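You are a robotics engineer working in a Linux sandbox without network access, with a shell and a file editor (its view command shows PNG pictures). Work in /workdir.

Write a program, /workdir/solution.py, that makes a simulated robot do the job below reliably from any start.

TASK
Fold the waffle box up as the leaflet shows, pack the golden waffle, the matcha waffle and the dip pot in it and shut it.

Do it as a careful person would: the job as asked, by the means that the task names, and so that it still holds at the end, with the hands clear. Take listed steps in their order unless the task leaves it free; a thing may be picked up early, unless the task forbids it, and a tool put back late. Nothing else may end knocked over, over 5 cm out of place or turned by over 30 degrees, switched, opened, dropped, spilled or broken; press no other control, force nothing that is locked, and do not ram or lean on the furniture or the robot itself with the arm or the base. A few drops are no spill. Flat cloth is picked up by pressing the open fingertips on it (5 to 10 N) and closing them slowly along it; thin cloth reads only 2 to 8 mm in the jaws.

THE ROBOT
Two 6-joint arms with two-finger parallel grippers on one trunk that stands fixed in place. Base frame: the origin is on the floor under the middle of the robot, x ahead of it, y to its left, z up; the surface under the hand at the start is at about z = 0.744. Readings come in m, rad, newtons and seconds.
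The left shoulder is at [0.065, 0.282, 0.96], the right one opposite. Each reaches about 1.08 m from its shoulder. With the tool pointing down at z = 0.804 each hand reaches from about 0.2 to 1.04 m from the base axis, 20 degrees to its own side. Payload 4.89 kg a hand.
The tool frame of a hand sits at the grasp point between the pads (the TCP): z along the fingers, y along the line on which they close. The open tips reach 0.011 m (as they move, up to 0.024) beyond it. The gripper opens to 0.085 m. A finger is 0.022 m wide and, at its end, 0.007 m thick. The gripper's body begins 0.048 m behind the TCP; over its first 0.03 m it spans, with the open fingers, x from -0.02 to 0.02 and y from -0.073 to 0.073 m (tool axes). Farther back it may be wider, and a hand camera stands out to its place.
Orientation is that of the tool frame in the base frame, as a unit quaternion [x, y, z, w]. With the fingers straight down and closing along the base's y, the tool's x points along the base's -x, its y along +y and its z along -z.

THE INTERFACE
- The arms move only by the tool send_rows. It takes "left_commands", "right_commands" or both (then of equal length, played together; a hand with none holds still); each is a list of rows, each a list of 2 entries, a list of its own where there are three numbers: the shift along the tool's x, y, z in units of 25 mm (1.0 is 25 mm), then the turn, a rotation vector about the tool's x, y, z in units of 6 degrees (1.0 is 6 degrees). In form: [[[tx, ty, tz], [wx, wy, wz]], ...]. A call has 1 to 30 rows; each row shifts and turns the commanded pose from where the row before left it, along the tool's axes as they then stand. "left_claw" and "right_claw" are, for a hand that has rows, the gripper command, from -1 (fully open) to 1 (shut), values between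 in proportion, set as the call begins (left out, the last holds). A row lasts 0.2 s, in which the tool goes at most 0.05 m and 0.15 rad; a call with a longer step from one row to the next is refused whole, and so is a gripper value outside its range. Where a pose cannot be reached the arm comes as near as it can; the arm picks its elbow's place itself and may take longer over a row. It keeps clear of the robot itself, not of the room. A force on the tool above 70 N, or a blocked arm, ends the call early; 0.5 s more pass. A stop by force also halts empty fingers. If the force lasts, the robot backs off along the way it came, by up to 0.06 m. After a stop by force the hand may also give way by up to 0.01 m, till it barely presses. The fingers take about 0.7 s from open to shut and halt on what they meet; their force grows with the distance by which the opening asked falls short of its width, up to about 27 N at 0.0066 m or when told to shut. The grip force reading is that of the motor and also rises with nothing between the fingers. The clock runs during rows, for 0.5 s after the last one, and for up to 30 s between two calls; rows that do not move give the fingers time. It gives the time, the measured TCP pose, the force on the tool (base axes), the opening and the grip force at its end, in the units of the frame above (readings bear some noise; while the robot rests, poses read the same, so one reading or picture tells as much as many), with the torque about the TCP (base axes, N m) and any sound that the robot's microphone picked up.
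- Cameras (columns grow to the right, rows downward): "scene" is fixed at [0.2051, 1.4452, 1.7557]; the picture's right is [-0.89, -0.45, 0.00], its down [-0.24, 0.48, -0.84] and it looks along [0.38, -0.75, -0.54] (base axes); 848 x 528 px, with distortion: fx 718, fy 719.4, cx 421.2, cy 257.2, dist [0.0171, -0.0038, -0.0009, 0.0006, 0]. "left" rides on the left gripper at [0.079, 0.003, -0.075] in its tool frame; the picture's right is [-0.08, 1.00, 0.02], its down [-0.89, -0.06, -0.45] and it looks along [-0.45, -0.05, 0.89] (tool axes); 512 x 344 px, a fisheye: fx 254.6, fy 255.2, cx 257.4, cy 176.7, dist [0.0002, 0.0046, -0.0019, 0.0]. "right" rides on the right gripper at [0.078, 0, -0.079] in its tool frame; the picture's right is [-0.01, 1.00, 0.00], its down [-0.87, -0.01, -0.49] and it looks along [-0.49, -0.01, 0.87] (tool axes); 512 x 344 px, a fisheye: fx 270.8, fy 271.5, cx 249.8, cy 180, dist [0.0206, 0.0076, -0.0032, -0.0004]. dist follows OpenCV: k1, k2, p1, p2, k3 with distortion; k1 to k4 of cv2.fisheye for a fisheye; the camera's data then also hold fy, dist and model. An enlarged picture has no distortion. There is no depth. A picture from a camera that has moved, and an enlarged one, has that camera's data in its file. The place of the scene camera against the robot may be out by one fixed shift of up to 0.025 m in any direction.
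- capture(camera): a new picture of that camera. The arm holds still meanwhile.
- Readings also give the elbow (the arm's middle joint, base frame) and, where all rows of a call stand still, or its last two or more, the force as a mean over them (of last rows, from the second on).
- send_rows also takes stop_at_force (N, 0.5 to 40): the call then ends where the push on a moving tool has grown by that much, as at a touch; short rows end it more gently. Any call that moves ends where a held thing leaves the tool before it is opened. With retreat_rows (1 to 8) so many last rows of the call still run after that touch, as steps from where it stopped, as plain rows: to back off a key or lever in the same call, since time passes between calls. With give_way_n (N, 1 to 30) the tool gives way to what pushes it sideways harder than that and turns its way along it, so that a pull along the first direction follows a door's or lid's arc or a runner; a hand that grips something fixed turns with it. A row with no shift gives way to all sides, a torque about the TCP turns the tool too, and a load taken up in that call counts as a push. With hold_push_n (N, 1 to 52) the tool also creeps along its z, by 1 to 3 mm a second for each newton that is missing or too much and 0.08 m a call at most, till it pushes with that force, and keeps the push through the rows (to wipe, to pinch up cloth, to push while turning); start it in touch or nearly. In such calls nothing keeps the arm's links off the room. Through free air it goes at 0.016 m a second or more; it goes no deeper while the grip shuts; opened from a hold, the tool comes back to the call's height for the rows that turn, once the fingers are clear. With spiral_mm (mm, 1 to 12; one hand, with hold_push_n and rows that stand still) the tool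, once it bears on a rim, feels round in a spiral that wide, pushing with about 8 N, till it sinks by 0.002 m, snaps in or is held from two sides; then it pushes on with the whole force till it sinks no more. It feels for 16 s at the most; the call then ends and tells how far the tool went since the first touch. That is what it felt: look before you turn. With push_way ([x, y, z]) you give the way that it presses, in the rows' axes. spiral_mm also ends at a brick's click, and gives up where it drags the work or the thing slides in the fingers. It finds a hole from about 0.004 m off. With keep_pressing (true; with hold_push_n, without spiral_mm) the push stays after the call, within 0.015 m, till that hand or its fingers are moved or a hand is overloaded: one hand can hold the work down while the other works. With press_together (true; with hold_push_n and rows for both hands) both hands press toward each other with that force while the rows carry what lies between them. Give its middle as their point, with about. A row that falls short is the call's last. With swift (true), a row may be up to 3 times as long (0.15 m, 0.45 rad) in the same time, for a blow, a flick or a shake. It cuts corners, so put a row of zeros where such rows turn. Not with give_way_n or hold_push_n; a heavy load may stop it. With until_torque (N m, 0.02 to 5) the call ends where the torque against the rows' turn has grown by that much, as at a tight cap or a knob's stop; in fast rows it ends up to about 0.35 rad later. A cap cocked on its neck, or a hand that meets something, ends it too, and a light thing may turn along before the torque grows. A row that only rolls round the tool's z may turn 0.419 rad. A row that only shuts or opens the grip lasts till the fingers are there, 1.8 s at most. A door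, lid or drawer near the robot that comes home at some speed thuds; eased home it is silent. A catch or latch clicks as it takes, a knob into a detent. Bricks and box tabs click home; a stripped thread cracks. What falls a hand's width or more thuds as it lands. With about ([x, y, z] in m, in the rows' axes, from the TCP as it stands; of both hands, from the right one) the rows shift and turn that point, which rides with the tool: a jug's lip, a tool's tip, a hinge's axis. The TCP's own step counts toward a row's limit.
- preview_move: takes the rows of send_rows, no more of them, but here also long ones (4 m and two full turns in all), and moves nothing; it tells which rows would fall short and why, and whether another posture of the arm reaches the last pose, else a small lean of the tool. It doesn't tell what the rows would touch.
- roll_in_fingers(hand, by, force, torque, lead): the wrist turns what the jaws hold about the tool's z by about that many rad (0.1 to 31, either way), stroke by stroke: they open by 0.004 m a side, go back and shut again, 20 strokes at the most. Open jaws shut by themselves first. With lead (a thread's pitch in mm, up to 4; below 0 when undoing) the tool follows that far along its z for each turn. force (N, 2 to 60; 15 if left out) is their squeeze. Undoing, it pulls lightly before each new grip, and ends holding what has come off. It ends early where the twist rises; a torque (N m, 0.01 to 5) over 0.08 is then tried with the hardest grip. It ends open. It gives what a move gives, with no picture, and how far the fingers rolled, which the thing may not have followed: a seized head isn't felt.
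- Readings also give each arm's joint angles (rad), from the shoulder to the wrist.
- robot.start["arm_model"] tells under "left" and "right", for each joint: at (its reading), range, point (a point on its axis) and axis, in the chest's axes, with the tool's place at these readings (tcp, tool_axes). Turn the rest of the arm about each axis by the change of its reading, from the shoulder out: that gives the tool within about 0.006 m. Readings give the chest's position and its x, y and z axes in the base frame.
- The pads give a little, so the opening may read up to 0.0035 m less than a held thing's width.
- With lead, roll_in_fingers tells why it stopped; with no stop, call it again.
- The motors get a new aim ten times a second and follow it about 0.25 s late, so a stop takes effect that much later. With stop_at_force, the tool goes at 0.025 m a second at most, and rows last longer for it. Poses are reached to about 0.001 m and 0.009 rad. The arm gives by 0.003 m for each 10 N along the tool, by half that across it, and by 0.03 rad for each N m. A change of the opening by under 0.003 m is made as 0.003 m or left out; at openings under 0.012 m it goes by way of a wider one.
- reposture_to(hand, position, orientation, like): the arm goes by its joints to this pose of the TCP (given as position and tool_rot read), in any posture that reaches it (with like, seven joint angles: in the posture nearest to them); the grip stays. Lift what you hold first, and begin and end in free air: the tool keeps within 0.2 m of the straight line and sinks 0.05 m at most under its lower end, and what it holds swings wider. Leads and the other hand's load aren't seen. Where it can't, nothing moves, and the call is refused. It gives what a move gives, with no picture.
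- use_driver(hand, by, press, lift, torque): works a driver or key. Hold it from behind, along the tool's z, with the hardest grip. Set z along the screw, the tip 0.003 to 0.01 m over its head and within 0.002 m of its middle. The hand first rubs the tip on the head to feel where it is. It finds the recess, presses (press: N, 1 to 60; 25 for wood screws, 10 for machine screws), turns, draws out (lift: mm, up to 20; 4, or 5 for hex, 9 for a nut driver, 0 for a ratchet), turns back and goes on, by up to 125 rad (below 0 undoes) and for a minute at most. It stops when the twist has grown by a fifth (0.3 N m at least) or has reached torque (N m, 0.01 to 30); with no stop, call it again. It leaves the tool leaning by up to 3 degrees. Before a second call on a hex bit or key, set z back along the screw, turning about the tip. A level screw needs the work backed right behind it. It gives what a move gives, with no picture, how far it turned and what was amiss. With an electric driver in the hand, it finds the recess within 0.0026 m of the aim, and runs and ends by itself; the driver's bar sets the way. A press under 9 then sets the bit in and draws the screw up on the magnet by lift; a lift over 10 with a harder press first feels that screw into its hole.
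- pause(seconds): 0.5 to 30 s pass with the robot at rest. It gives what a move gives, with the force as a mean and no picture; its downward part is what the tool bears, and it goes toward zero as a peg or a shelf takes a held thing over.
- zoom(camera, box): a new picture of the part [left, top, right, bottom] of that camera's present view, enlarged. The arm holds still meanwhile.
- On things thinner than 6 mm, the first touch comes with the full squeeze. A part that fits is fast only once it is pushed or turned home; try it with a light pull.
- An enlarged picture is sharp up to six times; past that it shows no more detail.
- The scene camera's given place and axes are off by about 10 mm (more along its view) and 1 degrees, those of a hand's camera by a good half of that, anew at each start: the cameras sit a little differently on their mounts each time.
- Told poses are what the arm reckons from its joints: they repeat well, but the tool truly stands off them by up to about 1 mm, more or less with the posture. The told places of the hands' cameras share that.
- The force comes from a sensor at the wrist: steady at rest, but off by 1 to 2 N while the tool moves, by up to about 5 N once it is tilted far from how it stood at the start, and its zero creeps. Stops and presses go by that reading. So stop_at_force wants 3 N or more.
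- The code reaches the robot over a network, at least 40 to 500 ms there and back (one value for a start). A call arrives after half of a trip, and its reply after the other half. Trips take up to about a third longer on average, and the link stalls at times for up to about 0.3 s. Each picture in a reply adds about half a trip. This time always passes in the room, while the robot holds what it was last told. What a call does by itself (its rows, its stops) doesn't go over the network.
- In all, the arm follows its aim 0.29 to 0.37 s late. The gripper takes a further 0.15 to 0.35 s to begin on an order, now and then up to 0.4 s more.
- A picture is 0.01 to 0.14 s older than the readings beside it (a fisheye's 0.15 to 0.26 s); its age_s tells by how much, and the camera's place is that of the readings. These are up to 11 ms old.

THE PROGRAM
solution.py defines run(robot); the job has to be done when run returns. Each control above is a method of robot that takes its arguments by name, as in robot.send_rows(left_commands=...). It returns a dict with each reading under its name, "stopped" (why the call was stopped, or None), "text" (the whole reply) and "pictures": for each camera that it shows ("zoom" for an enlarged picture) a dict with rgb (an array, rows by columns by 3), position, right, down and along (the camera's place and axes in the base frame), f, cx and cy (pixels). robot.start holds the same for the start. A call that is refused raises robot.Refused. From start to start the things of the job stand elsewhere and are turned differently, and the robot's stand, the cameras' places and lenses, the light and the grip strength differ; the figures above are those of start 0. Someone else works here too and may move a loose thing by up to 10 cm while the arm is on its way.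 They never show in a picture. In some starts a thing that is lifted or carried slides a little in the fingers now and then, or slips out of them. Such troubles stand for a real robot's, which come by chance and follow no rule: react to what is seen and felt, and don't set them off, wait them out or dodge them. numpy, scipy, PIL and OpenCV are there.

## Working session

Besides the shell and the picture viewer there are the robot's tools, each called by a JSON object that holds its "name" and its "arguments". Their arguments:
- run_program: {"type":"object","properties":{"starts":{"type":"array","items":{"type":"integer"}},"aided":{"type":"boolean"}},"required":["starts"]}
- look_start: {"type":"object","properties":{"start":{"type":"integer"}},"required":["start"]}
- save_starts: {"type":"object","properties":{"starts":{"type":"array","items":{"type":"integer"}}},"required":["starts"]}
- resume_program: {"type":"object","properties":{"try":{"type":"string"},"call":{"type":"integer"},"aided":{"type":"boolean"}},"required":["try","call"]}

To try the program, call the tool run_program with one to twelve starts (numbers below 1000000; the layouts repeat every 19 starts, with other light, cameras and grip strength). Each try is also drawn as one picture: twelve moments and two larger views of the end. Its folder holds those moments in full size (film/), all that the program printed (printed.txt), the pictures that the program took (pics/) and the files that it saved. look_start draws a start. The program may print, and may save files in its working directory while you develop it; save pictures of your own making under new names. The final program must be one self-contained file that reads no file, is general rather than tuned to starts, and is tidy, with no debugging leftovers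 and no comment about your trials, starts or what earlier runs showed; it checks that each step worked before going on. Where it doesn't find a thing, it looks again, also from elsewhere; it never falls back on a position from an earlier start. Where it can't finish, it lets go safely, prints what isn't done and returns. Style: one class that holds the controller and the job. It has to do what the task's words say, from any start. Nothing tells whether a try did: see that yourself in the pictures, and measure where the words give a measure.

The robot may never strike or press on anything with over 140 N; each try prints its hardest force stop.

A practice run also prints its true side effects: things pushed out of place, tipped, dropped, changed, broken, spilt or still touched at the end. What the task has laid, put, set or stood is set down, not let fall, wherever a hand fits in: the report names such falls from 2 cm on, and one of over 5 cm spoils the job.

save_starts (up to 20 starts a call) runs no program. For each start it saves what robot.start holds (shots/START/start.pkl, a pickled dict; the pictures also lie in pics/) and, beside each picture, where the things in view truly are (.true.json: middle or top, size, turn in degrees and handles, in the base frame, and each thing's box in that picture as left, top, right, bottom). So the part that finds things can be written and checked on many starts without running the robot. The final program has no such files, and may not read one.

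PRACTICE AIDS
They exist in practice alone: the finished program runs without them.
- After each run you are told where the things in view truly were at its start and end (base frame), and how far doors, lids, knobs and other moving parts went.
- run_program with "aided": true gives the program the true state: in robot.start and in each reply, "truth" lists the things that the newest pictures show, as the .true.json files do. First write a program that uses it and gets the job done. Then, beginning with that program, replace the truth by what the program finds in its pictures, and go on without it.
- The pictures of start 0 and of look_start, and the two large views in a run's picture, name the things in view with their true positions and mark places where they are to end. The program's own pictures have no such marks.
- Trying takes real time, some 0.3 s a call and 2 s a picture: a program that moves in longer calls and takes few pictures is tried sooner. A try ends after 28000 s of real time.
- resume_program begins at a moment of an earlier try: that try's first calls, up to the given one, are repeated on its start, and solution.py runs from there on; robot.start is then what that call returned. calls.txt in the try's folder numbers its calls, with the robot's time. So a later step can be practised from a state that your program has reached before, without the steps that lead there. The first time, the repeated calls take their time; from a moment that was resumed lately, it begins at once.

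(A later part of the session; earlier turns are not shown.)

```bash
cd /workdir && cat src/a_model.py
```

```text
"""Fold a card waffle box, pack two waffles and a dip pot in it and shut it.

Lengths are in mm, angles in degrees and forces in N. Poses are 4 x 4 matrices. A place is
(x, y, z, yaw). The box frame has its origin on the table under the middle of the box's floor,
with y toward the lid and z up.
"""
from contextlib import suppress
from itertools import product
from types import SimpleNamespace

import cv2
import numpy as np
from numpy.linalg import inv, norm
from scipy.optimize import least_squares
from scipy.spatial.transform import Rotation

X, Y, Z = np.eye(3)
DOWN = np.diag([-1.0, 1.0, -1.0])
HANDS = ('left', 'right')
OTHER = {'left': 'right', 'right': 'left'}
MIRROR = {'left': np.array([1.0, -1.0, 1.0]), 'right': np.ones(3)}
ARM_BASE = np.array([60.0, -420.0, 960.0])  # of the right arm; the left one is its mirror image
TIP = np.array([0.0, 0.0, 24.2])  # middle of the shut fingertips, in the tool frame
OPEN = 85.0
TABLE_GUESS = 744.0
REST_HEIGHT = 1160.0  # a hand at this height is above the leaflet and the counter
LEAFLET_WIDTH, LEAFLET_LENGTH, LEAFLET_SLOPE = 420.0, 304.0, 60.0
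FOODS = ('golden waffle', 'matcha waffle', 'dip pot')
POT_HEIGHT, WAFFLE_HEIGHT = 24.0, 21.0
RIM_HEIGHTS = dict(zip(FOODS, (8.0, 8.0, POT_HEIGHT)))  # where each food is widest
PACKING_SPAN = 80.0  # the lid's wings come down this far to either side of the box's middle
FRONT, BACK = ('front wall', 'wall top', 'inner wall'), ('back wall', 'lid', 'flap')
ROLLED = (89.5, 81, 98)  # the front's angles once its tabs are home
# Where a finger may hold the box down, and how hard.
ON_FLOOR = SimpleNamespace(spots=np.array([*product((-25, 0, 25), (-35, 0, 35), (3,))]), force=50)
ON_LID = SimpleNamespace(spots=np.array([*product((-25, 0, 25), (175, 200, 220), (3,))]), force=50)
ON_WALL = SimpleNamespace(spots=np.array([*product((-50, 0, 50), (-75,), (56.5,))]), force=20)
GRIPS = np.array([*product(range(0, 51, 10), (0, -4, 4), (0, 180))])  # lean, cant and roll of a hand on a food
FLAT_FOCUS, FLAT_MIDDLE = 200, np.array([300, 200])  # pixels, of a hand's view without distortion


def cos(angle):
    return np.cos(np.radians(angle))


def sin(angle):
    return np.sin(np.radians(angle))


def vec(*values):
    return np.array(values, float)


def unit(v):
    return v / norm(v, axis=-1, keepdims=True)


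def heading(v):
    return np.degrees(np.arctan2(v[..., 1], v[..., 0]))


def wrap(angle, period=360):
    return (angle + period / 2) % period - period / 2


def turn(axis, angle):
    return cv2.Rodrigues(axis * (np.radians(angle) / norm(axis)))[0]


def rigid(position, rotation=np.eye(3)):
    pose = np.eye(4)
    pose[:3, :3], pose[:3, 3] = rotation, position
    return pose


def level(place):
    return rigid(place[:3], turn(Z, place[3]))


def apply(pose, points):
    return points @ pose[:3, :3].T + pose[:3, 3]


def tool(point, rotation, spot=TIP):
    """The tool pose that puts this spot of the tool at the point."""
    return rigid(point - rotation @ spot, rotation)


def tip_length(width):
    """How far the fingertips reach beyond the TCP at this opening."""
    return np.sqrt(57.5 ** 2 - (width / 2 - 5.7) ** 2) - 33


def fingertip(point, normal, rotation):
    """The pose in which the shut fingers just touch a face with this normal, over the point."""
    return tool(point + normal * (abs(normal @ rotation[:, :2]) @ (11, 7)), rotation)


def working_spot(way, width):
    """The lowest point of the shut fingers' middle, or of the outer pad when they are open."""
    return np.r_[np.clip(-20 * way.grip[2, :2], -1, 1) * (11, 7), tip_length(width)] + way.grip[0] * width / 2


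def stroke(way, rows, width=0):
    """Tool poses for rows of (distance outside a crease, height, outward tilt of the hand)."""
    return [way.frame @ tool(vec(out, 0, up), turn(Y, tilt) @ way.grip, working_spot(way, width))
            for out, up, tilt in rows]


def chain(*links):
    """(distance outside a crease, height) at the end of links of (length, angle) from it."""
    return sum((length * vec(cos(angle), sin(angle)) for length, angle in links), vec(0, 1.5))


def lifting(depth, angle, preload=4.5):
    """The stroke row that keeps a pad pressed on the edge of a panel of this depth, at this angle."""
    radius = depth - np.interp(angle, (55, 80, 105), (preload, 4.5, 10))
    return *chain((radius, angle), (1.5, angle - 90), (np.interp(angle, (0, 90), (0.8, 1.3)), -90)), 6


def scooping(lengths, bends):
    """Stroke rows that keep a fingertip under the end of a chain of panels as it bends through these angles."""
    steps = np.cumsum(np.concatenate([np.linspace(a, b, 7) for a, b in zip(bends, bends[1:])]), axis=1)
    return [(*chain(*zip(lengths, angles), (1.5, angles[-1] - 90)), 55) for angles in steps]


def blank_panels():
    """Each panel's parent and its outline on the flat blank; the first edge is its crease.

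    The floor and the back wall both take their angles from the table, about the crease between them.
    From a floor that is tipped up, the back wall may slope down to a lid that lies flat.
    """
    def both(*half):
        return [(-half[0][0], half[0][1]), *half, *[(-x, y) for x, y in half[:0:-1]]]

    panels = {
        'floor': (None, both((91.5, 76.5), (91.5, -76.5))),
        'front wall': ('floor', both((92.6, -76.5), (92.6, -129.6))),
        'wall top': ('front wall', both((92.6, -129.6), (92.6, -136.3))),
        'inner wall': ('wall top', both((88.5, -136.3), (85.5, -187.7), (67, -187.7), (65, -190.8),
                                        (36, -190.8), (34, -187.7))),
        'back wall': (None, both((91, 76.5), (91, 129.7))),
        'lid': ('back wall', both((86.8, 129.7), (86.8, 272.6))),
        'flap': ('lid', both((81.3, 272.6), (69.8, 316.5))),
    }
    side = [(91.5, -73.3), (91.5, 73.3), (143.5, 73.3), (143.5, -73.3)]
    ear = [(94.2, 73.3), (142, 73.3), (142, 113.5), (132.2, 133.2), (94.2, 133.2)]
    wing = [(86.8, 265.3), (86.8, 136), (95, 137.5), (104.3, 143.2), (113, 152.8), (122, 166.5),
            (130.8, 184.5), (130.8, 248)]
    for word, sx in (('left', -1), ('right', 1)):
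        panels[word + ' side'] = ('floor', side * vec(sx, 1))
        panels[word + ' front ear'] = (word + ' side', ear * vec(sx, -1))
        panels[word + ' back ear'] = (word + ' side', ear * vec(sx, 1))
        panels[word + ' wing'] = ('lid', wing * vec(sx, 1))
    made = {}
    for name, (parent, outline) in panels.items():
        corners = np.c_[outline, np.full(len(outline), 1.5)]
        out = unit(np.cross(corners[1] - corners[0], Z))
        sense = np.sign((corners.mean(0) - corners[0]) @ out)
        rim, normals = [], []
        for a, b in zip(corners, np.roll(corners, -1, 0)):
            count = int(norm(b - a) / 4.5)
            rim += [a + (b - a) * (k + 0.5) / count for k in range(count)]
            normals += [-sense * unit(np.cross(b - a, Z))] * count
        mask = cv2.fillPoly(np.zeros((700, 700), np.uint8), [np.int32(corners[:, :2] + 350.5)], 1)
        made[name] = SimpleNamespace(parent=parent, corners=corners, hinge=corners[:2].mean(0),
                                     out=sense * out, axis=sense * np.cross(out, Z), rim=np.array(rim),
                                     normals=np.array(normals), mask=mask > 0)
    for panel in made.values():
        panel.cut = np.all([norm(panel.rim - a, axis=1) + norm(panel.rim - b, axis=1) > norm(a - b) + 1e-6
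                            for a, b, *_ in (other.corners for other in made.values())], 0)
    return made


PANELS = blank_panels()
HOLDS = [tool(0, turn(Z, bearing) @ turn(Y, tilt) @ turn(Z, roll) @ DOWN, TIP - 11 * cos(roll) * X)
         for bearing, tilt, roll in product(range(0, 360, 30), (20, 30, 40, 50), (0, 180))]


def panel_poses(box, angles):
    """What takes each panel from the flat blank to where it is at these fold angles."""
    sag = min(0, max(angles.get('back wall', 0), -angles.get('floor', 0)))
    poses = {None: box @ rigid(-53.2 * sin(sag) * Z)}
    for name, panel in PANELS.items():
        rotation = turn(panel.axis, angles.get(name, 0) - sag * (name == 'lid'))
        poses[name] = poses[panel.parent] @ tool(panel.hinge, rotation, panel.hinge)
    del poses[None]
    return poses


def wrist_axes(position, z):
    """Wrist centre, outward and sideways axes of the arm's plane, and the last link's axis."""
    wrist = position - 242 * z
    v = wrist - ARM_BASE
    pan = heading(v) - np.degrees(np.arcsin(134 / np.maximum(norm(v[:, :2], axis=1), 135)))
    out = np.c_[cos(pan), sin(pan), 0 * pan]
    side = np.cross(Z, out)
    return wrist, out, side, unit(np.cross(z, side))


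def stances(hand, poses):
    """Poses as (position, direction of the fingers, roll of the last joint)."""
    x, z, position = (poses[:, :3, k] * MIRROR[hand] for k in (0, 2, 3))
    back = -wrist_axes(position, z)[3]
    roll = np.degrees(np.arctan2((np.cross(back, x) * z).sum(1), (back * x).sum(1)))
    return np.c_[poses[:, :3, 3], poses[:, :3, 2], roll]


def stance_poses(hand, rows):
    z, roll = unit(rows[:, 3:6]) * MIRROR[hand], rows[:, 6:]
    back = -wrist_axes(rows[:, :3] * MIRROR[hand], z)[3]
    x, z = (back * cos(roll) + np.cross(z, back) * sin(roll)) * MIRROR[hand], z * MIRROR[hand]
    poses = np.tile(np.eye(4), (len(rows), 1, 1))
    poses[:, :3] = np.stack([x, np.cross(z, x), z, rows[:, :3]], 2)
    return poses


def arm_shape(hand, poses, width, load=()):
    """Balls round the arm at each pose (the fingers' first), and what it has to spare in reach."""
    poses = np.reshape(poses, (-1, 4, 4))
    z, position = (poses[:, :3, k] * MIRROR[hand] for k in (2, 3))
    wrist, out, side, link = wrist_axes(position, z)
    knuckle = wrist - 100 * link
    cuff = knuckle - 127 * side
    far, high = ((cuff - ARM_BASE) * out).sum(1), cuff[:, 2] - ARM_BASE[2]
    span = np.hypot(far, high)
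    rise = np.arctan2(high, far) + np.arccos(np.clip((26961 + span ** 2) / (850 * span), -1, 1))
    elbow = ARM_BASE + 425 * (np.cos(rise)[:, None] * out + np.sin(rise)[:, None] * Z) + 7 * side
    tip, half = tip_length(width), width / 2
    gripper = [((0, s * (half + 4), tip - 8), (0, s * (half + 12), tip - 36), 12, 3) for s in (-1, 1)]
    gripper += [((0, s * (half + 17), tip - 53), (0, s * (47 + half / 4), tip - 90), 17, 3) for s in (-1, 1)]
    gripper += [((0, -17, -80), (0, 17, -80), 29, 2), ((-40, 0, -112), (-40, 0, -95), 21, 2),
                ((0, 0, -112), (0, 0, -130), 40, 2), ((55, 0, -112), (82, 0, -99), 20, 2), *load]
    arm = [(position - 155 * z, wrist - 28 * z, 42, 5), (wrist + 10 * link, knuckle - 28 * link, 43, 5),
           (knuckle, cuff - 35 * side, 43, 6), (cuff, elbow, 43, 11), (elbow, elbow + 160 * side, 70, 3),
           (elbow + 131 * side, ARM_BASE + 150 * side, 60, 8)]
    local = np.concatenate([np.linspace(a, b, n) for a, b, _, n in gripper])
    centres = [local @ poses[:, :3, :3].transpose(0, 2, 1) + poses[:, None, :3, 3]]
    centres += [np.linspace(a, b, n, axis=1) * MIRROR[hand] for a, b, _, n in arm]
    radii = np.concatenate([[radius] * n for _, _, radius, n in gripper + arm])
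    spare = np.minimum(np.minimum(810 - span, span - 200), 2 * (172 - abs(stances(hand, poses)[:, 6])))
    return SimpleNamespace(centres=np.concatenate(centres, 1), radii=radii, spare=spare)


def arm_gaps(shape, other):
    """The least distance from each pose of one arm to any pose of the other."""
    a, b = shape.centres, other.centres.reshape(-1, 3)
    squares = (a * a).sum(2)[..., None] + (b * b).sum(1) - 2 * a @ b.T
    gaps = np.sqrt(np.maximum(squares, 0)) - np.tile(other.radii, len(other.centres))
    return (gaps.min(2) - shape.radii).min(1)


def block_gaps(points, blocks):
    """The distance of each point from the nearest block, given as (pose, half sizes)."""
    gaps = np.full(points.shape[:-1], 1e3)
    for pose, half in blocks:
        beyond = abs((points - pose[:3, 3]) @ pose[:3, :3]) - half
        gaps = np.minimum(gaps, norm(np.maximum(beyond, 0), axis=-1) + np.minimum(beyond.max(-1), 0))
    return gaps


def project(lens, eye, points):
    """Pixels of points, for a camera with this lens at the pose eye."""
    x, y, z = np.moveaxis((points - eye[:3, 3]) @ eye[:3, :3], -1, 0)
    k = lens.get('dist')
    if lens.get('model') == 'fisheye':
        radius = np.hypot(x, y) + 1e-9
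        theta = np.minimum(np.arctan2(radius, z), 1.4)
        scale = theta * np.polyval([k[3], k[2], k[1], k[0], 1], theta ** 2) / radius
        u, v = x * scale, y * scale
    else:
        u, v = (np.clip(c / np.maximum(z, 1), -1.5, 1.5) for c in (x, y))
        if k is not None:
            r2 = u * u + v * v
            scale = np.polyval([k[4], k[1], k[0], 1], r2)
            u, v = (u * scale + 2 * k[2] * u * v + k[3] * (r2 + 2 * u * u),
                    v * scale + 2 * k[3] * u * v + k[2] * (r2 + 2 * v * v))
    return np.stack([lens['f'] * u + lens['cx'], lens.get('fy', lens['f']) * v + lens['cy']], -1)


def flat_pixels(points):
    """Pixels without distortion of points in a camera's frame."""
    return FLAT_FOCUS * points[:, :2] / np.maximum(points[:, 2:], 10) + FLAT_MIDDLE


def sample(image, pixels):
    """The image's values between its pixels."""
    grid = np.float32(pixels).reshape(-1, pixels.shape[-2], 2)
    values = cv2.remap(image, grid, None, cv2.INTER_LINEAR, borderMode=cv2.BORDER_REPLICATE)
    return values.reshape(pixels.shape[:-1] + image.shape[2:])


class WaffleBoxJob:
    """The controller and the job. A step that goes wrong raises RuntimeError."""

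    def __init__(self, robot):
        self.robot = robot
        self.reply = robot.start
        self.aim = {hand: self.pose(hand) for hand in HANDS}
        self.grip = {hand: self.width(hand) for hand in HANDS}
        self.tare = {hand: np.zeros(3) for hand in HANDS}
        self.lens, self.mount = {}, {}
        self.trim = {camera: np.eye(4) for camera in HANDS + ('scene',)}
        self.place = vec(0, 0, TABLE_GUESS, 0)
        self.angles = dict.fromkeys(PANELS, 0)
        self.corner = None  # the table's front right corner, with x into the table
        self.leaflet = None  # the middle of the leaflet's lower edge, with x to its back
        self.foods = {}  # those on the table, with their places in the base frame
        self.packed = {}  # those in the box, with their places in its frame
        self.clicks = 0  # how many tabs were heard to go home
        self.carried = None  # the size of the food in the moving hand, and its pose in the tool frame
        self.subject = None  # what the present step works on
        self.retries = 0  # how often the present step has gone wrong
        self.holder = None  # the hand that holds the box down, and the spots that it stands among

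    @property
    def box(self):
        return level(self.place)

    @property
    def far(self):
        """1 if the box's x axis points away from the robot, with the lid on the left; else -1."""
        return np.sign(self.box[:2, 0] @ self.place[:2])

    @property
    def near(self):
        """Which side of the box is nearer to the robot."""
        return 'left' if self.far > 0 else 'right'
```

```bash
cd /workdir && for d in runs/072_start*; do echo "== $d"; grep -E "^[0-9]+ box" $d/log.txt | grep -oE "(LS|RS|LBE|RBE) [-0-9]+" | tr '\n' ' '; echo; awk '/STEP break_wall \(.back/{f=1} /STEP fold_up (left|right) wing/{f=0} f' $d/log.txt | grep -E "sw . \[(2[01]|-[0-9])|BW|TROUBLE" | cut -c1-70 | sed 's/  H.*//' | head -4; done; ls runs/072_start159/film; cat runs/072_start159/printed.txt
```

```text
== runs/072_start152
LS 88 RS 88 RBE 83 LBE 82 
887  sw l [213.4  30.3] F [1.3 1.4]
894  sw l [-72.9 203. ] F [1.6 1.9]
906 box 0.78 0.77 0.78 0.78  BW 26/? L 5/?
913 box 0.77 0.77 0.76 0.77  BW 26/? L 5/?
== runs/072_start153
RS 90 LS 88 LBE 81 RBE 88 
1021  sw r [211.4  29.5] F [ 1.5 -1.1]
1028  sw r [-74.7 202. ] F [1.7 0. ]
1040 box 0.65 0.65 0.64 0.65  BW 25/? L 6/?
1053 box 0.68 0.66 0.68 0.68  BW 26/? L 5/?
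== runs/072_start154
LS 82 RS 86 RBE 79 RBE 80 LBE 88 
859  sw l [212.5  29.8] F [ 2.1 -1.1]
865  sw l [-73.7 201.8] F [ 3.5 -0.1]
877 box 0.55 0.56 0.51 0.55  BW 26/? L 4/?
886 box 0.56 0.55 0.59 0.56  BW 26/? L 4/?
== runs/072_start155
LS 86 RS 90 RBE 88 LBE 88 
872  sw l [212.1  30.4] F [-0.3 -1.8]
878  sw l [-74.6 201.5] F [ 0.9 -0.8]
891 box 0.83 0.80 0.84 0.83  BW 27/? L 3/?
898 box 0.71 0.73 0.68 0.71  BW 26/? L 3/?
== runs/072_start156
RS 81 LS 88 LBE 85 RBE 79 
963  sw r [211.6  29.7] F [ 0.6 -0.6]
970  sw r [-74.6 202.4] F [ 1.4 -0.3]
982 box 0.62 0.62 0.64 0.62  BW 24/? L 5/?
991 box 0.57 0.58 0.58 0.57  BW 25/? L 4/?
== runs/072_start157
LS 86 RS 86 RBE 88 LBE 88 LBE 84 
892  sw l [212.8  29.6] F [0.5 3.5]
898  sw l [-74.1 202.3] F [0.3 3.1]
910 box 0.62 0.60 0.33 0.62  BW 4/? L -6/?
924 box 0.62 0.60 0.58 0.62  BW 3/? L -4/?
== runs/072_start158
LS 93 RS 87 RBE 83 LBE 92 
934  sw l [212.3  30. ] F [1.6 1.2]
941  sw l [-74.6 202. ] F [1.3 1.3]
953 box 0.78 0.49 0.80 0.78  BW 5/? L -7/?
962 box 0.75 0.16 0.76 0.75  BW 5/? L -7/?
== runs/072_start159
RS 87 LS 92 RBE 86 LBE 79 
984  sw l [212.2  30.2] F [-0.2  0.9]
990  sw l [-74.7 202.8] F [-0.8  0.8]
1002 box 0.65 0.62 0.70 0.65  BW 3/? L 10/?
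1012 box 0.61 0.64 0.40 0.61  BW -2/? L 17/?
== runs/072_start160
RS 87 LS 89 LBE 84 RBE 88 
898  sw r [211.7  29.1] F [-0.8 -2.1]
905  sw r [-74.  201.4] F [ 0.1 -0.9]
917 box 0.63 0.62 0.63 0.63  BW 24/? L 7/?
927 box 0.54 0.53 0.54 0.54  BW 25/? L 6/?
== runs/072_start161
LS 80 RS 86 RBE 81 LBE 85 
834  sw l [213.   30.2] F [1.  0.1]
841  sw l [-73.3 202.4] F [0.7 1.6]
853 box 0.54 0.31 0.47 0.54  BW 26/? L 3/?
862 box 0.58 0.48 0.48 0.58  BW 26/? L 4/?
== runs/072_start162
RS 83 LS 86 LBE 82 LBE 79 LBE 86 RBE 82 
866  sw r [212.2  29.7] F [ 0.2 -1.8]
872  sw r [-74.5 202.2] F [ 0.4 -0.7]
884 box 0.53 0.51 0.51 0.53  BW 22/? L 7/?
892 box 0.49 0.48 0.49 0.49  BW 23/? L 7/?
== runs/072_start163
LS 87 RS 86 RS 88 RBE 83 LBE 84 
845  sw l [212.4  30.2] F [-0.1 -0.5]
852  sw l [-74.1 201.7] F [ 0.7 -0.7]
863 box 0.64 0.61 0.56 0.64  BW 4/? L -5/?
872 box 0.65 0.65 0.66 0.65  BW 4/? L -5/?
00_0s.png
01_47s.png
02_90s.png
03_167s.png
04_239s.png
05_336s.png
06_465s.png
07_646s.png
08_842s.png
09_1054s.png
10_1235s.png
11_1372s.png
Gave up because the back wall is not folded. Not done: break wall (back wall, lid, flap); fold up (left wing); fold up (right wing); fold up (flap); pack (golden waffle); push aside (golden waffle); pack (matcha waffle); push aside (matcha waffle); pack (dip pot); draw in (dip pot); raise lid (back wall, lid, flap); shut (back wall, lid, flap).
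```

```bash
cd /workdir && python3 tmp/b2.py 072_start159:40 072_start159:41 072_start159:42 072_start159:43 2>&1 | tail -3; cat tmp/b2.py
```

```text
072_start159:41 share at truth 0.698961937716263 BW 6/? L 6/?
072_start159:42 share at truth 0.7 BW 0/? L 15/?
072_start159:43 share at truth 0.663768115942029 BW -0/? L 15/?
exec(open('/workdir/tmp/dryrobot.py').read())
rows=[]
for a in sys.argv[1:]:
    run,k=a.split(':'); s,v=restore(run,int(k)); tr=s.reply['truth']; s.angles.update(truth_angles(s))
    card,dark=s.card_cues(v)
    im=overlay(s,v,1); c=cv2.resize(np.uint8(np.dstack([127+127*card,127+127*card,np.maximum(127+127*card,255*dark)])),(512,344))
    rows.append(np.hstack([im,c])); s.note=lambda *a:0
    print(a,'share at truth',s.fit_box([v],['back wall','lid']),s.angle_error(['back wall','lid']))
cv2.imwrite('sheet.png',np.vstack(rows))
```

View /workdir/tmp/sheet.png

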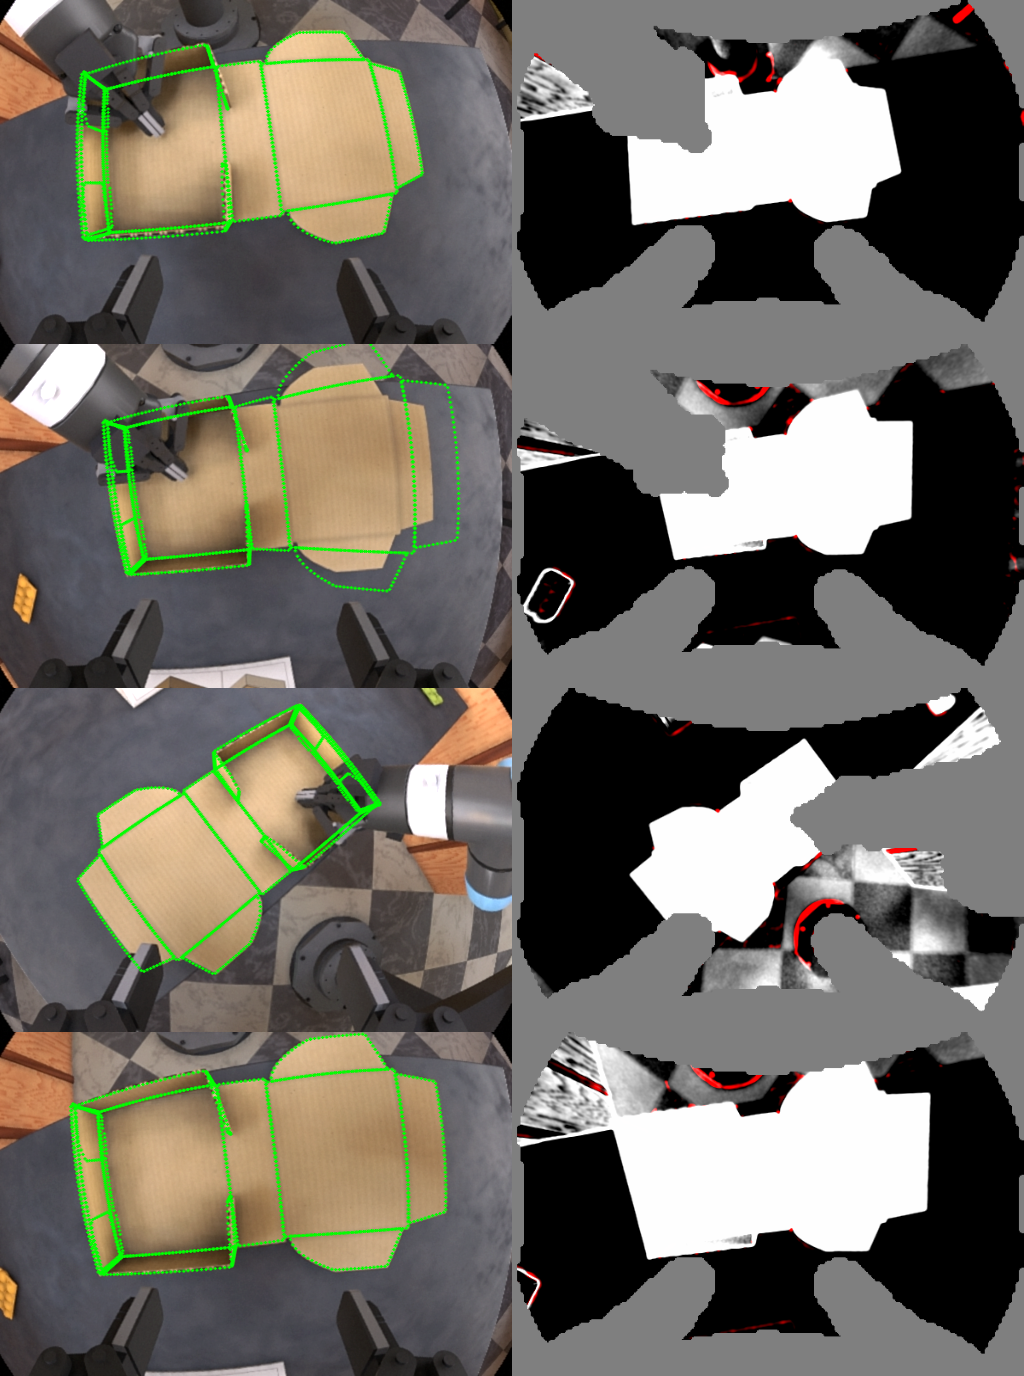

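```bash
cd /workdir && for n in 157 158 163 152 154; do echo "== $n"; awk '/STEP break_wall \(.back/{f=1} /STEP fold_up (left|right) wing/{f=0} f' runs/072_start$n/log.txt | grep -E "sw . |box|TROUBLE|brink|team" | cut -c1-90 | sed 's/  H.*//' ; done
```

```text
== 157
818 team left room 25 cost 0 hold 1
862 box 0.58 0.58 0.53 0.58  
862 brink
881  sw l [231.1  10.4] F [0.1 0.3]
883  sw l [231.5   1.8] F [-0.2  4.3]
886  sw l [246.9  -0.1] F [0.5 2.1]
887  sw l [239.1  -0. ] F [4.9 3.8]
889  sw l [238.4   0. ] F [10.7  3.8]
892  sw l [212.8  29.6] F [0.5 3.5]
898  sw l [-74.1 202.3] F [0.3 3.1]
906  sw l [251.7 134.1] F [-0.1  1.3]
910 box 0.62 0.60 0.33 0.62  BW 4/? L -6/?
924 box 0.62 0.60 0.58 0.62  BW 3/? L -4/?
924 TROUBLE the back wall is not folded
954 box 0.59 0.62 0.59 0.59  BW 5/? L -6/? F 10/?
964 box 0.54 0.57 0.57 0.54  BW 4/? L -5/? F 13/?
964 team left room 25 cost 0 hold 1
1005 box 0.53 0.53 0.53 0.53  
1005 brink
1024  sw l [231.2  10.8] F [0.4 0.4]
1025  sw l [231.3   2.1] F [0.7 5.6]
1028  sw l [247.5  -0.2] F [0.1 0.7]
1030  sw l [238.4  -0.3] F [2.6 1.1]
1032  sw l [237.1  -0.3] F [12.1  1.8]
1034  sw l [213.   30.3] F [0.4 3.4]
1041  sw l [-73.3 202.2] F [1.1 5. ]
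1049  sw l [251.  134.6] F [-0.5  1.9]
1061 box 0.45 0.56 0.58 0.56  BW 27/? L 3/?
1075 box 0.55 0.55 0.55 0.55  BW 27/? L 2/?
== 158
876 team left room 25 cost 0 hold 1
915 box 0.64 0.64 0.66 0.64  
926  sw l [246.8   8.1] F [ 0.2 -0.1]
928  sw l [246.9   0.1] F [0.4 5.3]
930  sw l [239.6  -0.6] F [4.9 3.3]
931  sw l [239.2  -0.8] F [10.6  3.2]
934  sw l [212.3  30. ] F [1.6 1.2]
941  sw l [-74.6 202. ] F [1.3 1.3]
949  sw l [250.4 134.7] F [0.8 1. ]
953 box 0.78 0.49 0.80 0.78  BW 5/? L -7/?
962 box 0.75 0.16 0.76 0.75  BW 5/? L -7/?
962 TROUBLE the back wall is not folded
991 box 0.77 0.76 0.77 0.77  BW 5/? L -7/? F 13/?
1001 box 0.71 0.69 0.71 0.71  BW 2/? L -3/? F 9/?
1001 team left room 25 cost 0 hold 1
1045 box 0.58 0.58 0.58 0.58  
1057  sw l [246.2   8.4] F [ 0.6 -0.2]
1059  sw l [246.8   0.2] F [-0.1  4.8]
1061  sw l [238.6  -0.9] F [4.9 2.6]
1062  sw l [237.8  -0.9] F [12.5  3. ]
1065  sw l [211.9  30.2] F [2.9 0.2]
1072  sw l [-73.6 202.9] F [2.5 1.2]
1080  sw l [251.1 135. ] F [ 0.9 -0.3]
1087 box 0.67 0.66 0.66 0.67  BW 25/? L 5/?
1095 box 0.73 0.72 0.68 0.73  BW 27/? L 2/?
== 163
790 team left room 25 cost 0 hold 1
826 box 0.53 0.53 0.52 0.53  
826 brink
836  sw l [230.6  10.8] F [-0.2  0.1]
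837  sw l [231.3   1.8] F [-0.5  3.5]
840  sw l [247.3  -0.2] F [-0.   0.7]
842  sw l [239.3  -0.5] F [6.9 1. ]
843  sw l [238.9  -0.6] F [9.5 1.3]
845  sw l [212.4  30.2] F [-0.1 -0.5]
852  sw l [-74.1 201.7] F [ 0.7 -0.7]
860  sw l [250.6 134.6] F [ 0.3 -1.3]
863 box 0.64 0.61 0.56 0.64  BW 4/? L -5/?
872 box 0.65 0.65 0.66 0.65  BW 4/? L -5/?
872 TROUBLE the back wall is not folded
897 box 0.66 0.67 0.67 0.66  BW 5/? L -6/? F 10/?
905 box 0.64 0.64 0.66 0.64  BW 3/? L -3/? F 8/?
905 team left room 25 cost 0 hold 1
938 box 0.53 0.53 0.62 0.53  
938 brink
948  sw l [230.5  11.1] F [0.3 0.3]
950  sw l [230.5   1.7] F [1.2 3.9]
952  sw l [246.7  -0.2] F [0.2 1.9]
954  sw l [238.8  -0.4] F [4.7 1.2]
955  sw l [237.7  -0.5] F [13.1  1.9]
958  sw l [212.  30.] F [ 0.7 -0.5]
965  sw l [-74.4 201.8] F [1.6 0.8]
972  sw l [250.3 134.7] F [ 0.6 -0.3]
976 box 0.63 0.62 0.62 0.63  BW 26/? L 4/?
984 box 0.67 0.67 0.67 0.67  BW 26/? L 4/?
== 152
829 team left room 25 cost 0 hold 1
869 box 0.64 0.64 0.60 0.64  
879  sw l [247.5   8.4] F [0.9 0.8]
881  sw l [248.3   0.3] F [0.8 7.7]
883  sw l [239.7  -0.3] F [6.4 3.1]
884  sw l [239.4  -0.3] F [9.6 3.2]
887  sw l [213.4  30.3] F [1.3 1.4]
894  sw l [-72.9 203. ] F [1.6 1.9]
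902  sw l [251.9 134.8] F [-0.2  0.6]
906 box 0.78 0.77 0.78 0.78  BW 26/? L 5/?
913 box 0.77 0.77 0.76 0.77  BW 26/? L 5/?
== 154
787 team left room 25 cost 0 hold 1
834 box 0.65 0.65 0.68 0.65  
851  sw l [247.5   7.4] F [ 0.4 -0.1]
853  sw l [247.4  -0.3] F [-0.   6.3]
855  sw l [239.6  -0.6] F [6.7 3.5]
856  sw l [239.1  -0.7] F [11.7  3.9]
859  sw l [212.5  29.8] F [ 2.1 -1.1]
865  sw l [-73.7 201.8] F [ 3.5 -0.1]
873  sw l [250.9 134.8] F [ 0.8 -0.5]
877 box 0.55 0.56 0.51 0.55  BW 26/? L 4/?
886 box 0.56 0.55 0.59 0.56  BW 26/? L 4/?
```

```bash
cd /workdir && for n in 071_start134 071_start140 070_start135 070_start140; do echo "== $n"; awk '/STEP break_wall \(.back/{f=1} /STEP fold_up (left|right) wing/{f=0} f' runs/$n/log.txt | grep -E "sw . |box|TROUBLE|brink|team" | cut -c1-120 | sed 's/ H \[.*//' ; done; grep -l "back wall is not" runs/0[67]*/log.txt; ls -d runs/06[678]* runs/07[01]* | wc -l
```

```text
== 071_start134
1064 team right room 25 cost 4 hold 1
1112 box 0.50 0.50 0.51 0.50 true-est [ 1.3  0.4 -0.7] yaw -0.4 t0 
1121 box 0.62 0.62 0.60 0.62 true-est [ 0.9 -0.2 -0.7] yaw -0.4 t0 
1135  sw r [248.7   7.9] F [0.4 0.3] 
1137  sw r [249.1  -0.4] F [0.6 5.6] 
1139  sw r [240.2  -0.7] F [4.  2.7] 
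1140  sw r [239.7  -0.5] F [10.8  3. ] 
1143  sw r [213.3  30.1] F [-1.4 -0.9] LF=12.4
1150  sw r [-73.3 201.2] F [-0.5 -0.7] 
1159  sw r [251.8 135.2] F [-0.3 -0.7] 
1163 box 0.56 0.58 0.23 0.56 true-est [-0.2  1.4 -0.7] yaw 0.3 t0 BW 1/0 L -0/-0
1178 box 0.58 0.58 0.37 0.58 true-est [-0.4  0.5 -0.7] yaw 0.2 t0 BW 2/0 L -1/-0
1178 TROUBLE the back wall is not folded
1202 box 0.58 0.58 0.62 0.58 true-est [ 0.  -2.  -0.7] yaw 0.3 t0 BW 3/0 L -5/-0 F 15/?
1217 box 0.63 0.62 0.63 0.63 true-est [ 0.9 -1.9 -0.7] yaw 0.4 t0 BW 4/0 L -7/-0 F 17/12
1217 team right room 25 cost 4 hold 1
1253 box 0.55 0.42 0.51 0.55 true-est [-2.8 -1.  -0.7] yaw -0.5 t0 BW 5/0 L -8/-0
1264 box 0.49 0.49 0.54 0.49 true-est [ 0.4 -0.1 -0.7] yaw 0.3 t0 BW 2/0 L -2/-0
1280  sw r [247.4   7.8] F [0.1 0.3] 
1282  sw r [247.8  -0.4] F [-0.2  5.2] 
1285  sw r [238.8  -0.6] F [3.6 2.9] 
1286  sw r [238.2  -0.7] F [10.9  2.8] 
1288  sw r [237.7  -0.8] F [13.2  3. ] 
1291  sw r [212.7  30.6] F [-0.7 -0.7] BW=4.7 L=4.6 LF=16.8
1298  sw r [-72.8 202.3] F [-0.3 -0.4] BW=90.5 LBE=90 L=24.2 RBE=90
1306  sw r [251.2 135.2] F [-0.3 -0.9] BW=24.2 LBE=85.9 LF=12.8 RBE=86
1311 box 0.73 0.72 0.68 0.73 true-est [ 0.1  1.  -0.7] yaw 0.1 t0 BW 24/25 L 6/?
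1320 box 0.45 0.45 0.44 0.45 true-est [-0.5  1.3 -0.7] yaw 0.1 t0 BW 24/25 L 7/4
1328 box 0.63 0.64 0.65 0.63 true-est [-1.5  0.1 -0.7] yaw -0.0 t0 BW 26/25 L 3/4
== 071_start140
1225 team left room 25 cost 0 hold 1
1275 box 0.50 0.50 0.52 0.50 true-est [ 1.3 -0.4 -0.9] yaw 0.5 t0 
1286  sw l [247.7   8.4] F [-0.4  0.2] 
1288  sw l [247.7  -0.5] F [-0.4  3.8] 
1290  sw l [240.2  -0.6] F [6.8 2.2] 
1292  sw l [239.6  -0.6] F [ 8.2 -0.1] 
1293  sw l [238.7  -0.5] F [10.1 -0.2] 
1296  sw l [213.7  30.3] F [ 5.1 -1. ] BW=2.7 L=3.4 LF=27.6
1303  sw l [-73.5 202.3] F [4.9 0. ] BW=90.5 LBE=90 L=22.4 LF=25.7 RBE=90
1312  sw l [251.6 135.5] F [ 1.5 -0.5] BW=24.2 LBE=86.3 LF=18.7 RBE=84.6
1317 box 0.79 0.77 0.59 0.79 true-est [ 1.4  0.4 -0.9] yaw 0.3 t0 BW 23/24 L 6/3
1331 box 0.58 0.61 0.56 0.58 true-est [ 1.4 -0.4 -0.9] yaw 0.4 t0 BW 25/24 L 4/3
== 070_start135
907 team left room 25 cost 0 hold 1
952 box 0.66 0.66 0.68 0.66 true-est [ 1.7 -0.3 -0.4] yaw -0.2 t0 
962  sw l [246.8   8.1] F [-0.4  0.3] 
964  sw l [246.6  -0.4] F [0.2 6.2] 
966  sw l [239.2  -0.7] F [7.5 2.6] 
967  sw l [239.   -0.8] F [10.7  3.2] 
970  sw l [212.3  30.2] F [0.5 0.7] L=4 LF=23
976  sw l [-74.4 202.1] F [0.8 1.5] BW=90.5 LBE=90 LF=21.5 RBE=90
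985  sw l [250.3 134.9] F [-0.3  0.7] BW=25.9 LBE=85.4 LF=16.7 RBE=85.2
988 box 0.60 0.60 0.62 0.60 true-est [ 1.6  0.1 -0.4] yaw -0.2 t0 BW 26/26 L 5/4
997 box 0.60 0.61 0.61 0.60 true-est [ 1.7  0.2 -0.4] yaw -0.2 t0 BW 25/26 L 5/4
== 070_start140
1099 team left room 25 cost 0 hold 1
1150 box 0.54 0.54 0.52 0.54 true-est [ 1.5 -0.  -0.6] yaw 0.3 t0 
1161  sw l [246.4   8.2] F [0.  0.4] 
1163  sw l [247.   -0.3] F [0.4 6.1] 
1165  sw l [239.9  -0.5] F [7.9 2.8] 
1166  sw l [239.7  -0.4] F [8.6 2.8] 
1168  sw l [238.8  -0.4] F [10.5  2.4] 
1171  sw l [211.9  30.6] F [ 4.8 -1.6] BW=4.6 L=5.3 LF=12.3
1178  sw l [-74.3 202.9] F [ 5.2 -0.3] BW=90.5 LBE=90 L=24.1 RBE=90
1187  sw l [250.4 135.1] F [ 2.2 -0.6] BW=24.4 LBE=86 LF=9.2 RBE=85.1
1192 box 0.74 0.74 0.52 0.74 true-est [ 1.9 -0.1 -0.6] yaw 0.2 t0 BW 25/25 L 4/4
1204 box 0.65 0.72 0.70 0.65 true-est [ 1.5 -0.4 -0.6] yaw 0.2 t0 BW 26/25 L 3/4
runs/061_start96/log.txt
runs/061_start98/log.txt
runs/071_start134/log.txt
runs/072_start157/log.txt
runs/072_start158/log.txt
runs/072_start159/log.txt
runs/072_start163/log.txt
48
```

```bash
cd /workdir && cat src/b_motion.py
```

```text
    # ------------------------------------------------------------------ moving

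    def pose(self, hand):
        rotation = Rotation.from_quat(self.reply[hand + '_tool_rot']).as_matrix()
        return rigid(1000 * np.array(self.reply[hand + '_position']), rotation)

    def width(self, hand):
        return 1000 * self.reply[hand + '_gripper_width']

    def force(self, hand):
        """The force on the tool since it was last in free air, in the box's axes."""
        return (self.reply[hand + '_ft_force'] - self.tare[hand]) @ self.box[:3, :3]

    def spot(self, hand, spot=TIP):
        """Where a spot of the tool is, in the box frame."""
        return apply(inv(self.box) @ self.pose(hand), spot)

    def move(self, paths, step=40, grip=None, wait=1, resumes=2, **options):
        """Take the hands together through their lists of poses. Returns why they stopped, if so.

        They go on after the jaws have lost touch with something, or after a jolt to the hand that holds the box.
        """
        self.grip.update(grip or {})
        tracks = {hand: [self.aim[hand]] for hand in paths}
        for goals in zip(*paths.values()):
            legs = [inv(track[-1]) @ goal for track, goal in zip(tracks.values(), goals)]
            legs = [(leg[:3, 3], Rotation.from_matrix(leg[:3, :3]).as_rotvec()) for leg in legs]
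            count = 1 + int(max(max(norm(shift) / step, norm(spin) / 0.14) for shift, spin in legs))
            for track, (shift, spin) in zip(tracks.values(), legs):
                track += [track[-1] @ rigid(shift * t, Rotation.from_rotvec(spin * t).as_matrix())
                          for t in np.arange(1, count + 1) / count]
        for track in tracks.values():
            track += track[-1:] * wait
        for first in range(0, len(track) - 1, 30):
            call = dict(options)
            for hand in tracks:
                part = tracks[hand][first:first + 31]
                rows = [inv(a) @ b for a, b in zip(part, part[1:])]
                call[hand + '_commands'] = [
                    [np.round(row[:3, 3] / 25, 7).tolist(),
                     np.round(Rotation.from_matrix(row[:3, :3]).as_rotvec(degrees=True) / 6, 7).tolist()]
                    for row in rows]
                if first == 0 and hand in (grip or {}):
                    call[hand + '_claw'] = float(np.clip(1 - 2 * grip[hand] / OPEN, -1, 1))
            try:
                self.reply = self.robot.send_rows(**call)
            except self.robot.Refused as refusal:
                return str(refusal)
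            self.clicks += self.reply['text'].partition('heard:')[2].partition('\n')[0].count('click')
            self.heard_log()  #dbg
            stopped = self.reply['stopped'] or ('out of reach' if 'short by' in self.reply['text'] else None)
            for hand in tracks:
                self.aim[hand] = self.pose(hand) if stopped else tracks[hand][first:first + 31][-1]
            if stopped:
                [self.log('stop', hand) for hand in HANDS if 'limit' in stopped]  #dbg
                self.keep_holding(paths)
                jolted = self.holder and self.holder.hand not in paths and f'({self.holder.hand} hand)' in stopped
                if not resumes or not (jolted or 'left the tool' in stopped):
                    return stopped
                done = first + np.argmin([norm(pose - self.aim[hand]) for pose in track[first:first + 31]])
                rest = {hand: track[done:] for hand, track in tracks.items()}
                return self.move(rest, step, grip, 0, resumes - 1, **options)
        return None

    def keep_holding(self, moving):
        """A stop also ends the push of the hand that holds the box down; take that up again."""
        if self.holder and self.holder.hand not in moving:
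            hand = self.holder.hand
            if self.force(hand)[2] < self.holder.hold.force / 2:
                goal, self.aim[hand] = self.aim[hand], self.pose(hand)
                self.move({hand: [goal]}, step=4)

    def run_path(self, hand, path, width=None, **options):
        """Take one hand through poses in the box frame."""
        grip = None if width is None else {hand: width}
        stopped = self.move({hand: [self.box @ pose for pose in path]}, grip=grip, **options)
        if stopped:
            raise RuntimeError(f'the {hand} arm stopped: {stopped}')

    def nudge(self, hand, shift, **options):
        self.run_path(hand, [rigid(shift) @ inv(self.box) @ self.aim[hand]], **options)

    def set_grip(self, hand, width):
        self.move({hand: [self.aim[hand]]}, grip={hand: width}, wait=2 if abs(width - self.grip[hand]) < 30 else 4)

    def pause(self, seconds):
        self.reply = self.robot.pause(seconds=seconds)

    def leaflet_sheet(self):
        """The pose of the leaflet's middle, with x up the sheet and z out of its face."""
        return level(self.leaflet) @ rigid(0, turn(Y, -LEAFLET_SLOPE)) @ rigid(X * LEAFLET_LENGTH / 2)

    def room_blocks(self):
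        """Table, leaflet, counter and its shelf; until these are found, all as low as the leaflet."""
        if self.leaflet is None:
            return [(rigid((1300, 0, self.place[2])), vec(1000, 3000, LEAFLET_LENGTH * sin(LEAFLET_SLOPE)))]
        return [(rigid((0, 0, self.place[2] - 500)), vec(3000, 3000, 500)),
                (self.leaflet_sheet(), vec(LEAFLET_LENGTH, LEAFLET_WIDTH, 0) / 2 + 6),
                (level(self.corner) @ rigid((0, -500, 0)), vec(3000, 500, 370)),
                (level(self.corner) @ rigid((0, -500, 350)), vec(3000, 600, 28))]

    def card_blocks(self, **changes):
        poses = panel_poses(self.box, {**self.angles, **changes})
        return [(poses[name] @ rigid((panel.corners.min(0) + panel.corners.max(0)) / 2),
                 np.ptp(panel.corners, axis=0) / 2 + 1.5 * Z) for name, panel in PANELS.items()]

    def food_blocks(self):
        """The foods, but for the one that is being worked on."""
        return [(frame @ level(food.place) @ rigid(Z * food.size[2] / 2), food.size / 2)
                for frame, foods in ((np.eye(4), self.foods), (self.box, self.packed))
                for name, food in foods.items() if name != self.subject]

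    def shape(self, hand):
        return arm_shape(hand, self.pose(hand), self.width(hand))

    @staticmethod
    def clearance(shape, blocks, other=None, skip=0):
        """Room to spare at each pose of an arm, not counting its first balls (skip)."""
        gaps = (block_gaps(shape.centres[:, skip:], blocks) - shape.radii[skip:]).min(1)
        if other is not None:
            gaps = np.minimum(gaps, 0.6 * arm_gaps(shape, other))
        return np.minimum(gaps, shape.spare)

    def route(self, hand, goal, width):
        """Poses on a free way to the goal, with any food kept level, and the most by which they lack clearance."""
        start, end, rest = stances(hand, np.array([self.aim[hand], goal, self.rest_pose(hand)]))
        blocks = self.room_blocks() + self.card_blocks() + self.food_blocks()
        other = self.shape(OTHER[hand])
        random, spread = np.random.default_rng(self.retries), vec(60, 60, 40, 0.25, 0.25, 0, 30)

        def raised(stance, height):
            return np.r_[stance[:2], max(stance[2], self.place[2] + height), stance[3:]]

        def ways():
            for height in (0, 120, 180, 250, 320):
                yield start, raised(start, height), raised(end, height), end
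                for aside, share in product((0, 50, 100, 150) if self.carried else (), (0.75, 0.5, 0.25)):
                    via = start + share * (end - start) + np.r_[turn(Z, self.corner[3]) @ X * aside, 0, 0, 0, 0]
                    yield start, raised(via, height), raised(end, height), end
            for _ in range(100):
                via = random.normal(random.dirichlet((1, 1, 1)) @ np.array([start, end, rest]), spread)
                heights = random.uniform(60, 280, 3)
                yield start, raised(start, heights[0]), raised(via, heights[1]), raised(end, heights[2]), end
            for _ in range(200):
                k = random.integers(1, len(best.way) - 1)
                yield *best.way[:k], raised(random.normal(best.way[k], spread / 3), 60), *best.way[k + 1:]

        best = None
        for way in ways():
            rows = [start]
            for a, b in zip(way, way[1:]):
                steps = norm(b[:3] - a[:3]) / 38, norm(b[3:6] - a[3:6]) / 0.12, abs(b[6] - a[6]) / 7
                if max(steps) > 0:
                    rows += [*np.linspace(a, b, int(max(steps)) + 2)[1:], b]
            poses, load = stance_poses(hand, np.array(rows)), []
            if self.carried:
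                held, half = self.carried.pose, np.ptp(self.carried.size[:2]) / 2
                load = [(*apply(held, vec((-half, 0, 12), (half, 0, 12))), 30, 3)]
                poses[:, :3, :3] = [turn(Z, yaw) @ held[:3, :3].T for yaw in heading((poses @ held)[:, :3, 0])]
            gaps = self.clearance(arm_shape(hand, poses, width, load), blocks, other)
            count = np.arange(len(gaps))
            wanted = np.minimum(15, np.minimum(gaps[0] + 2 * count, gaps[-1] + 2 * count[::-1]))
            lack = norm(np.maximum(wanted - gaps, 0), 8)
            if self.carried and apply(inv(level(self.corner)), poses[:, :3, 3])[:, 0].min() < 25:
                lack += 5
            if best is None or lack < best.lack:
                best = SimpleNamespace(way=way, poses=poses, lack=lack)
            if lack < 2:
                break
        return best.poses, best.lack

    def travel(self, hand, goal, width=None):
        """Go through free air to a pose in the base frame."""
        width = self.grip[hand] if width is None else width
        if width < self.grip[hand]:
            self.set_grip(hand, width)
        poses, lack = self.route(hand, goal, width)
        self.note('travel', hand, len(poses), 'lack %.1f' % lack) if lack > 2 else 0  #dbg
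        if lack > 11:
            raise RuntimeError(f'the {hand} arm has no free way')
        stopped = self.move({hand: poses}, 20 if self.carried else 40, {hand: width}, wait=2)
        if stopped:
            raise RuntimeError(f'the {hand} arm stopped: {stopped}')
        miss = self.pose(hand) - goal
        if norm(miss[:3, 3]) > 1.5 or norm(miss[:3, :3]) > 0.018:
            self.note('resync', hand, miss[:3, 3], '%.3f' % norm(miss[:3, :3]))  #dbg
            self.aim[hand] = self.pose(hand)
            self.move({hand: [goal]}, wait=2)
        self.tare[hand] = np.array(self.reply[hand + '_ft_force'])

    def rest_pose(self, hand):
        """A pose near the arm's base, swung as far from the box as the room allows."""
        base = ARM_BASE * MIRROR[hand]
        poses = []
        for swing in range(50 if hand == 'left' or self.corner is not None else 0, -30, -10):
            rotation = turn(Z, heading(self.place[:3] - base) - swing * MIRROR[hand][1])
            poses.append(rigid(base + rotation @ vec(420, 0, REST_HEIGHT - base[2]), rotation @ DOWN))
        gaps = self.clearance(arm_shape(hand, poses, OPEN), self.room_blocks())
        return poses[np.argmax(np.minimum(gaps, 60))]

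    def park(self, hand):
        goal = self.rest_pose(hand)
        if norm(self.aim[hand][:3, 3] - goal[:3, 3]) > 30:
            self.travel(hand, goal)
```

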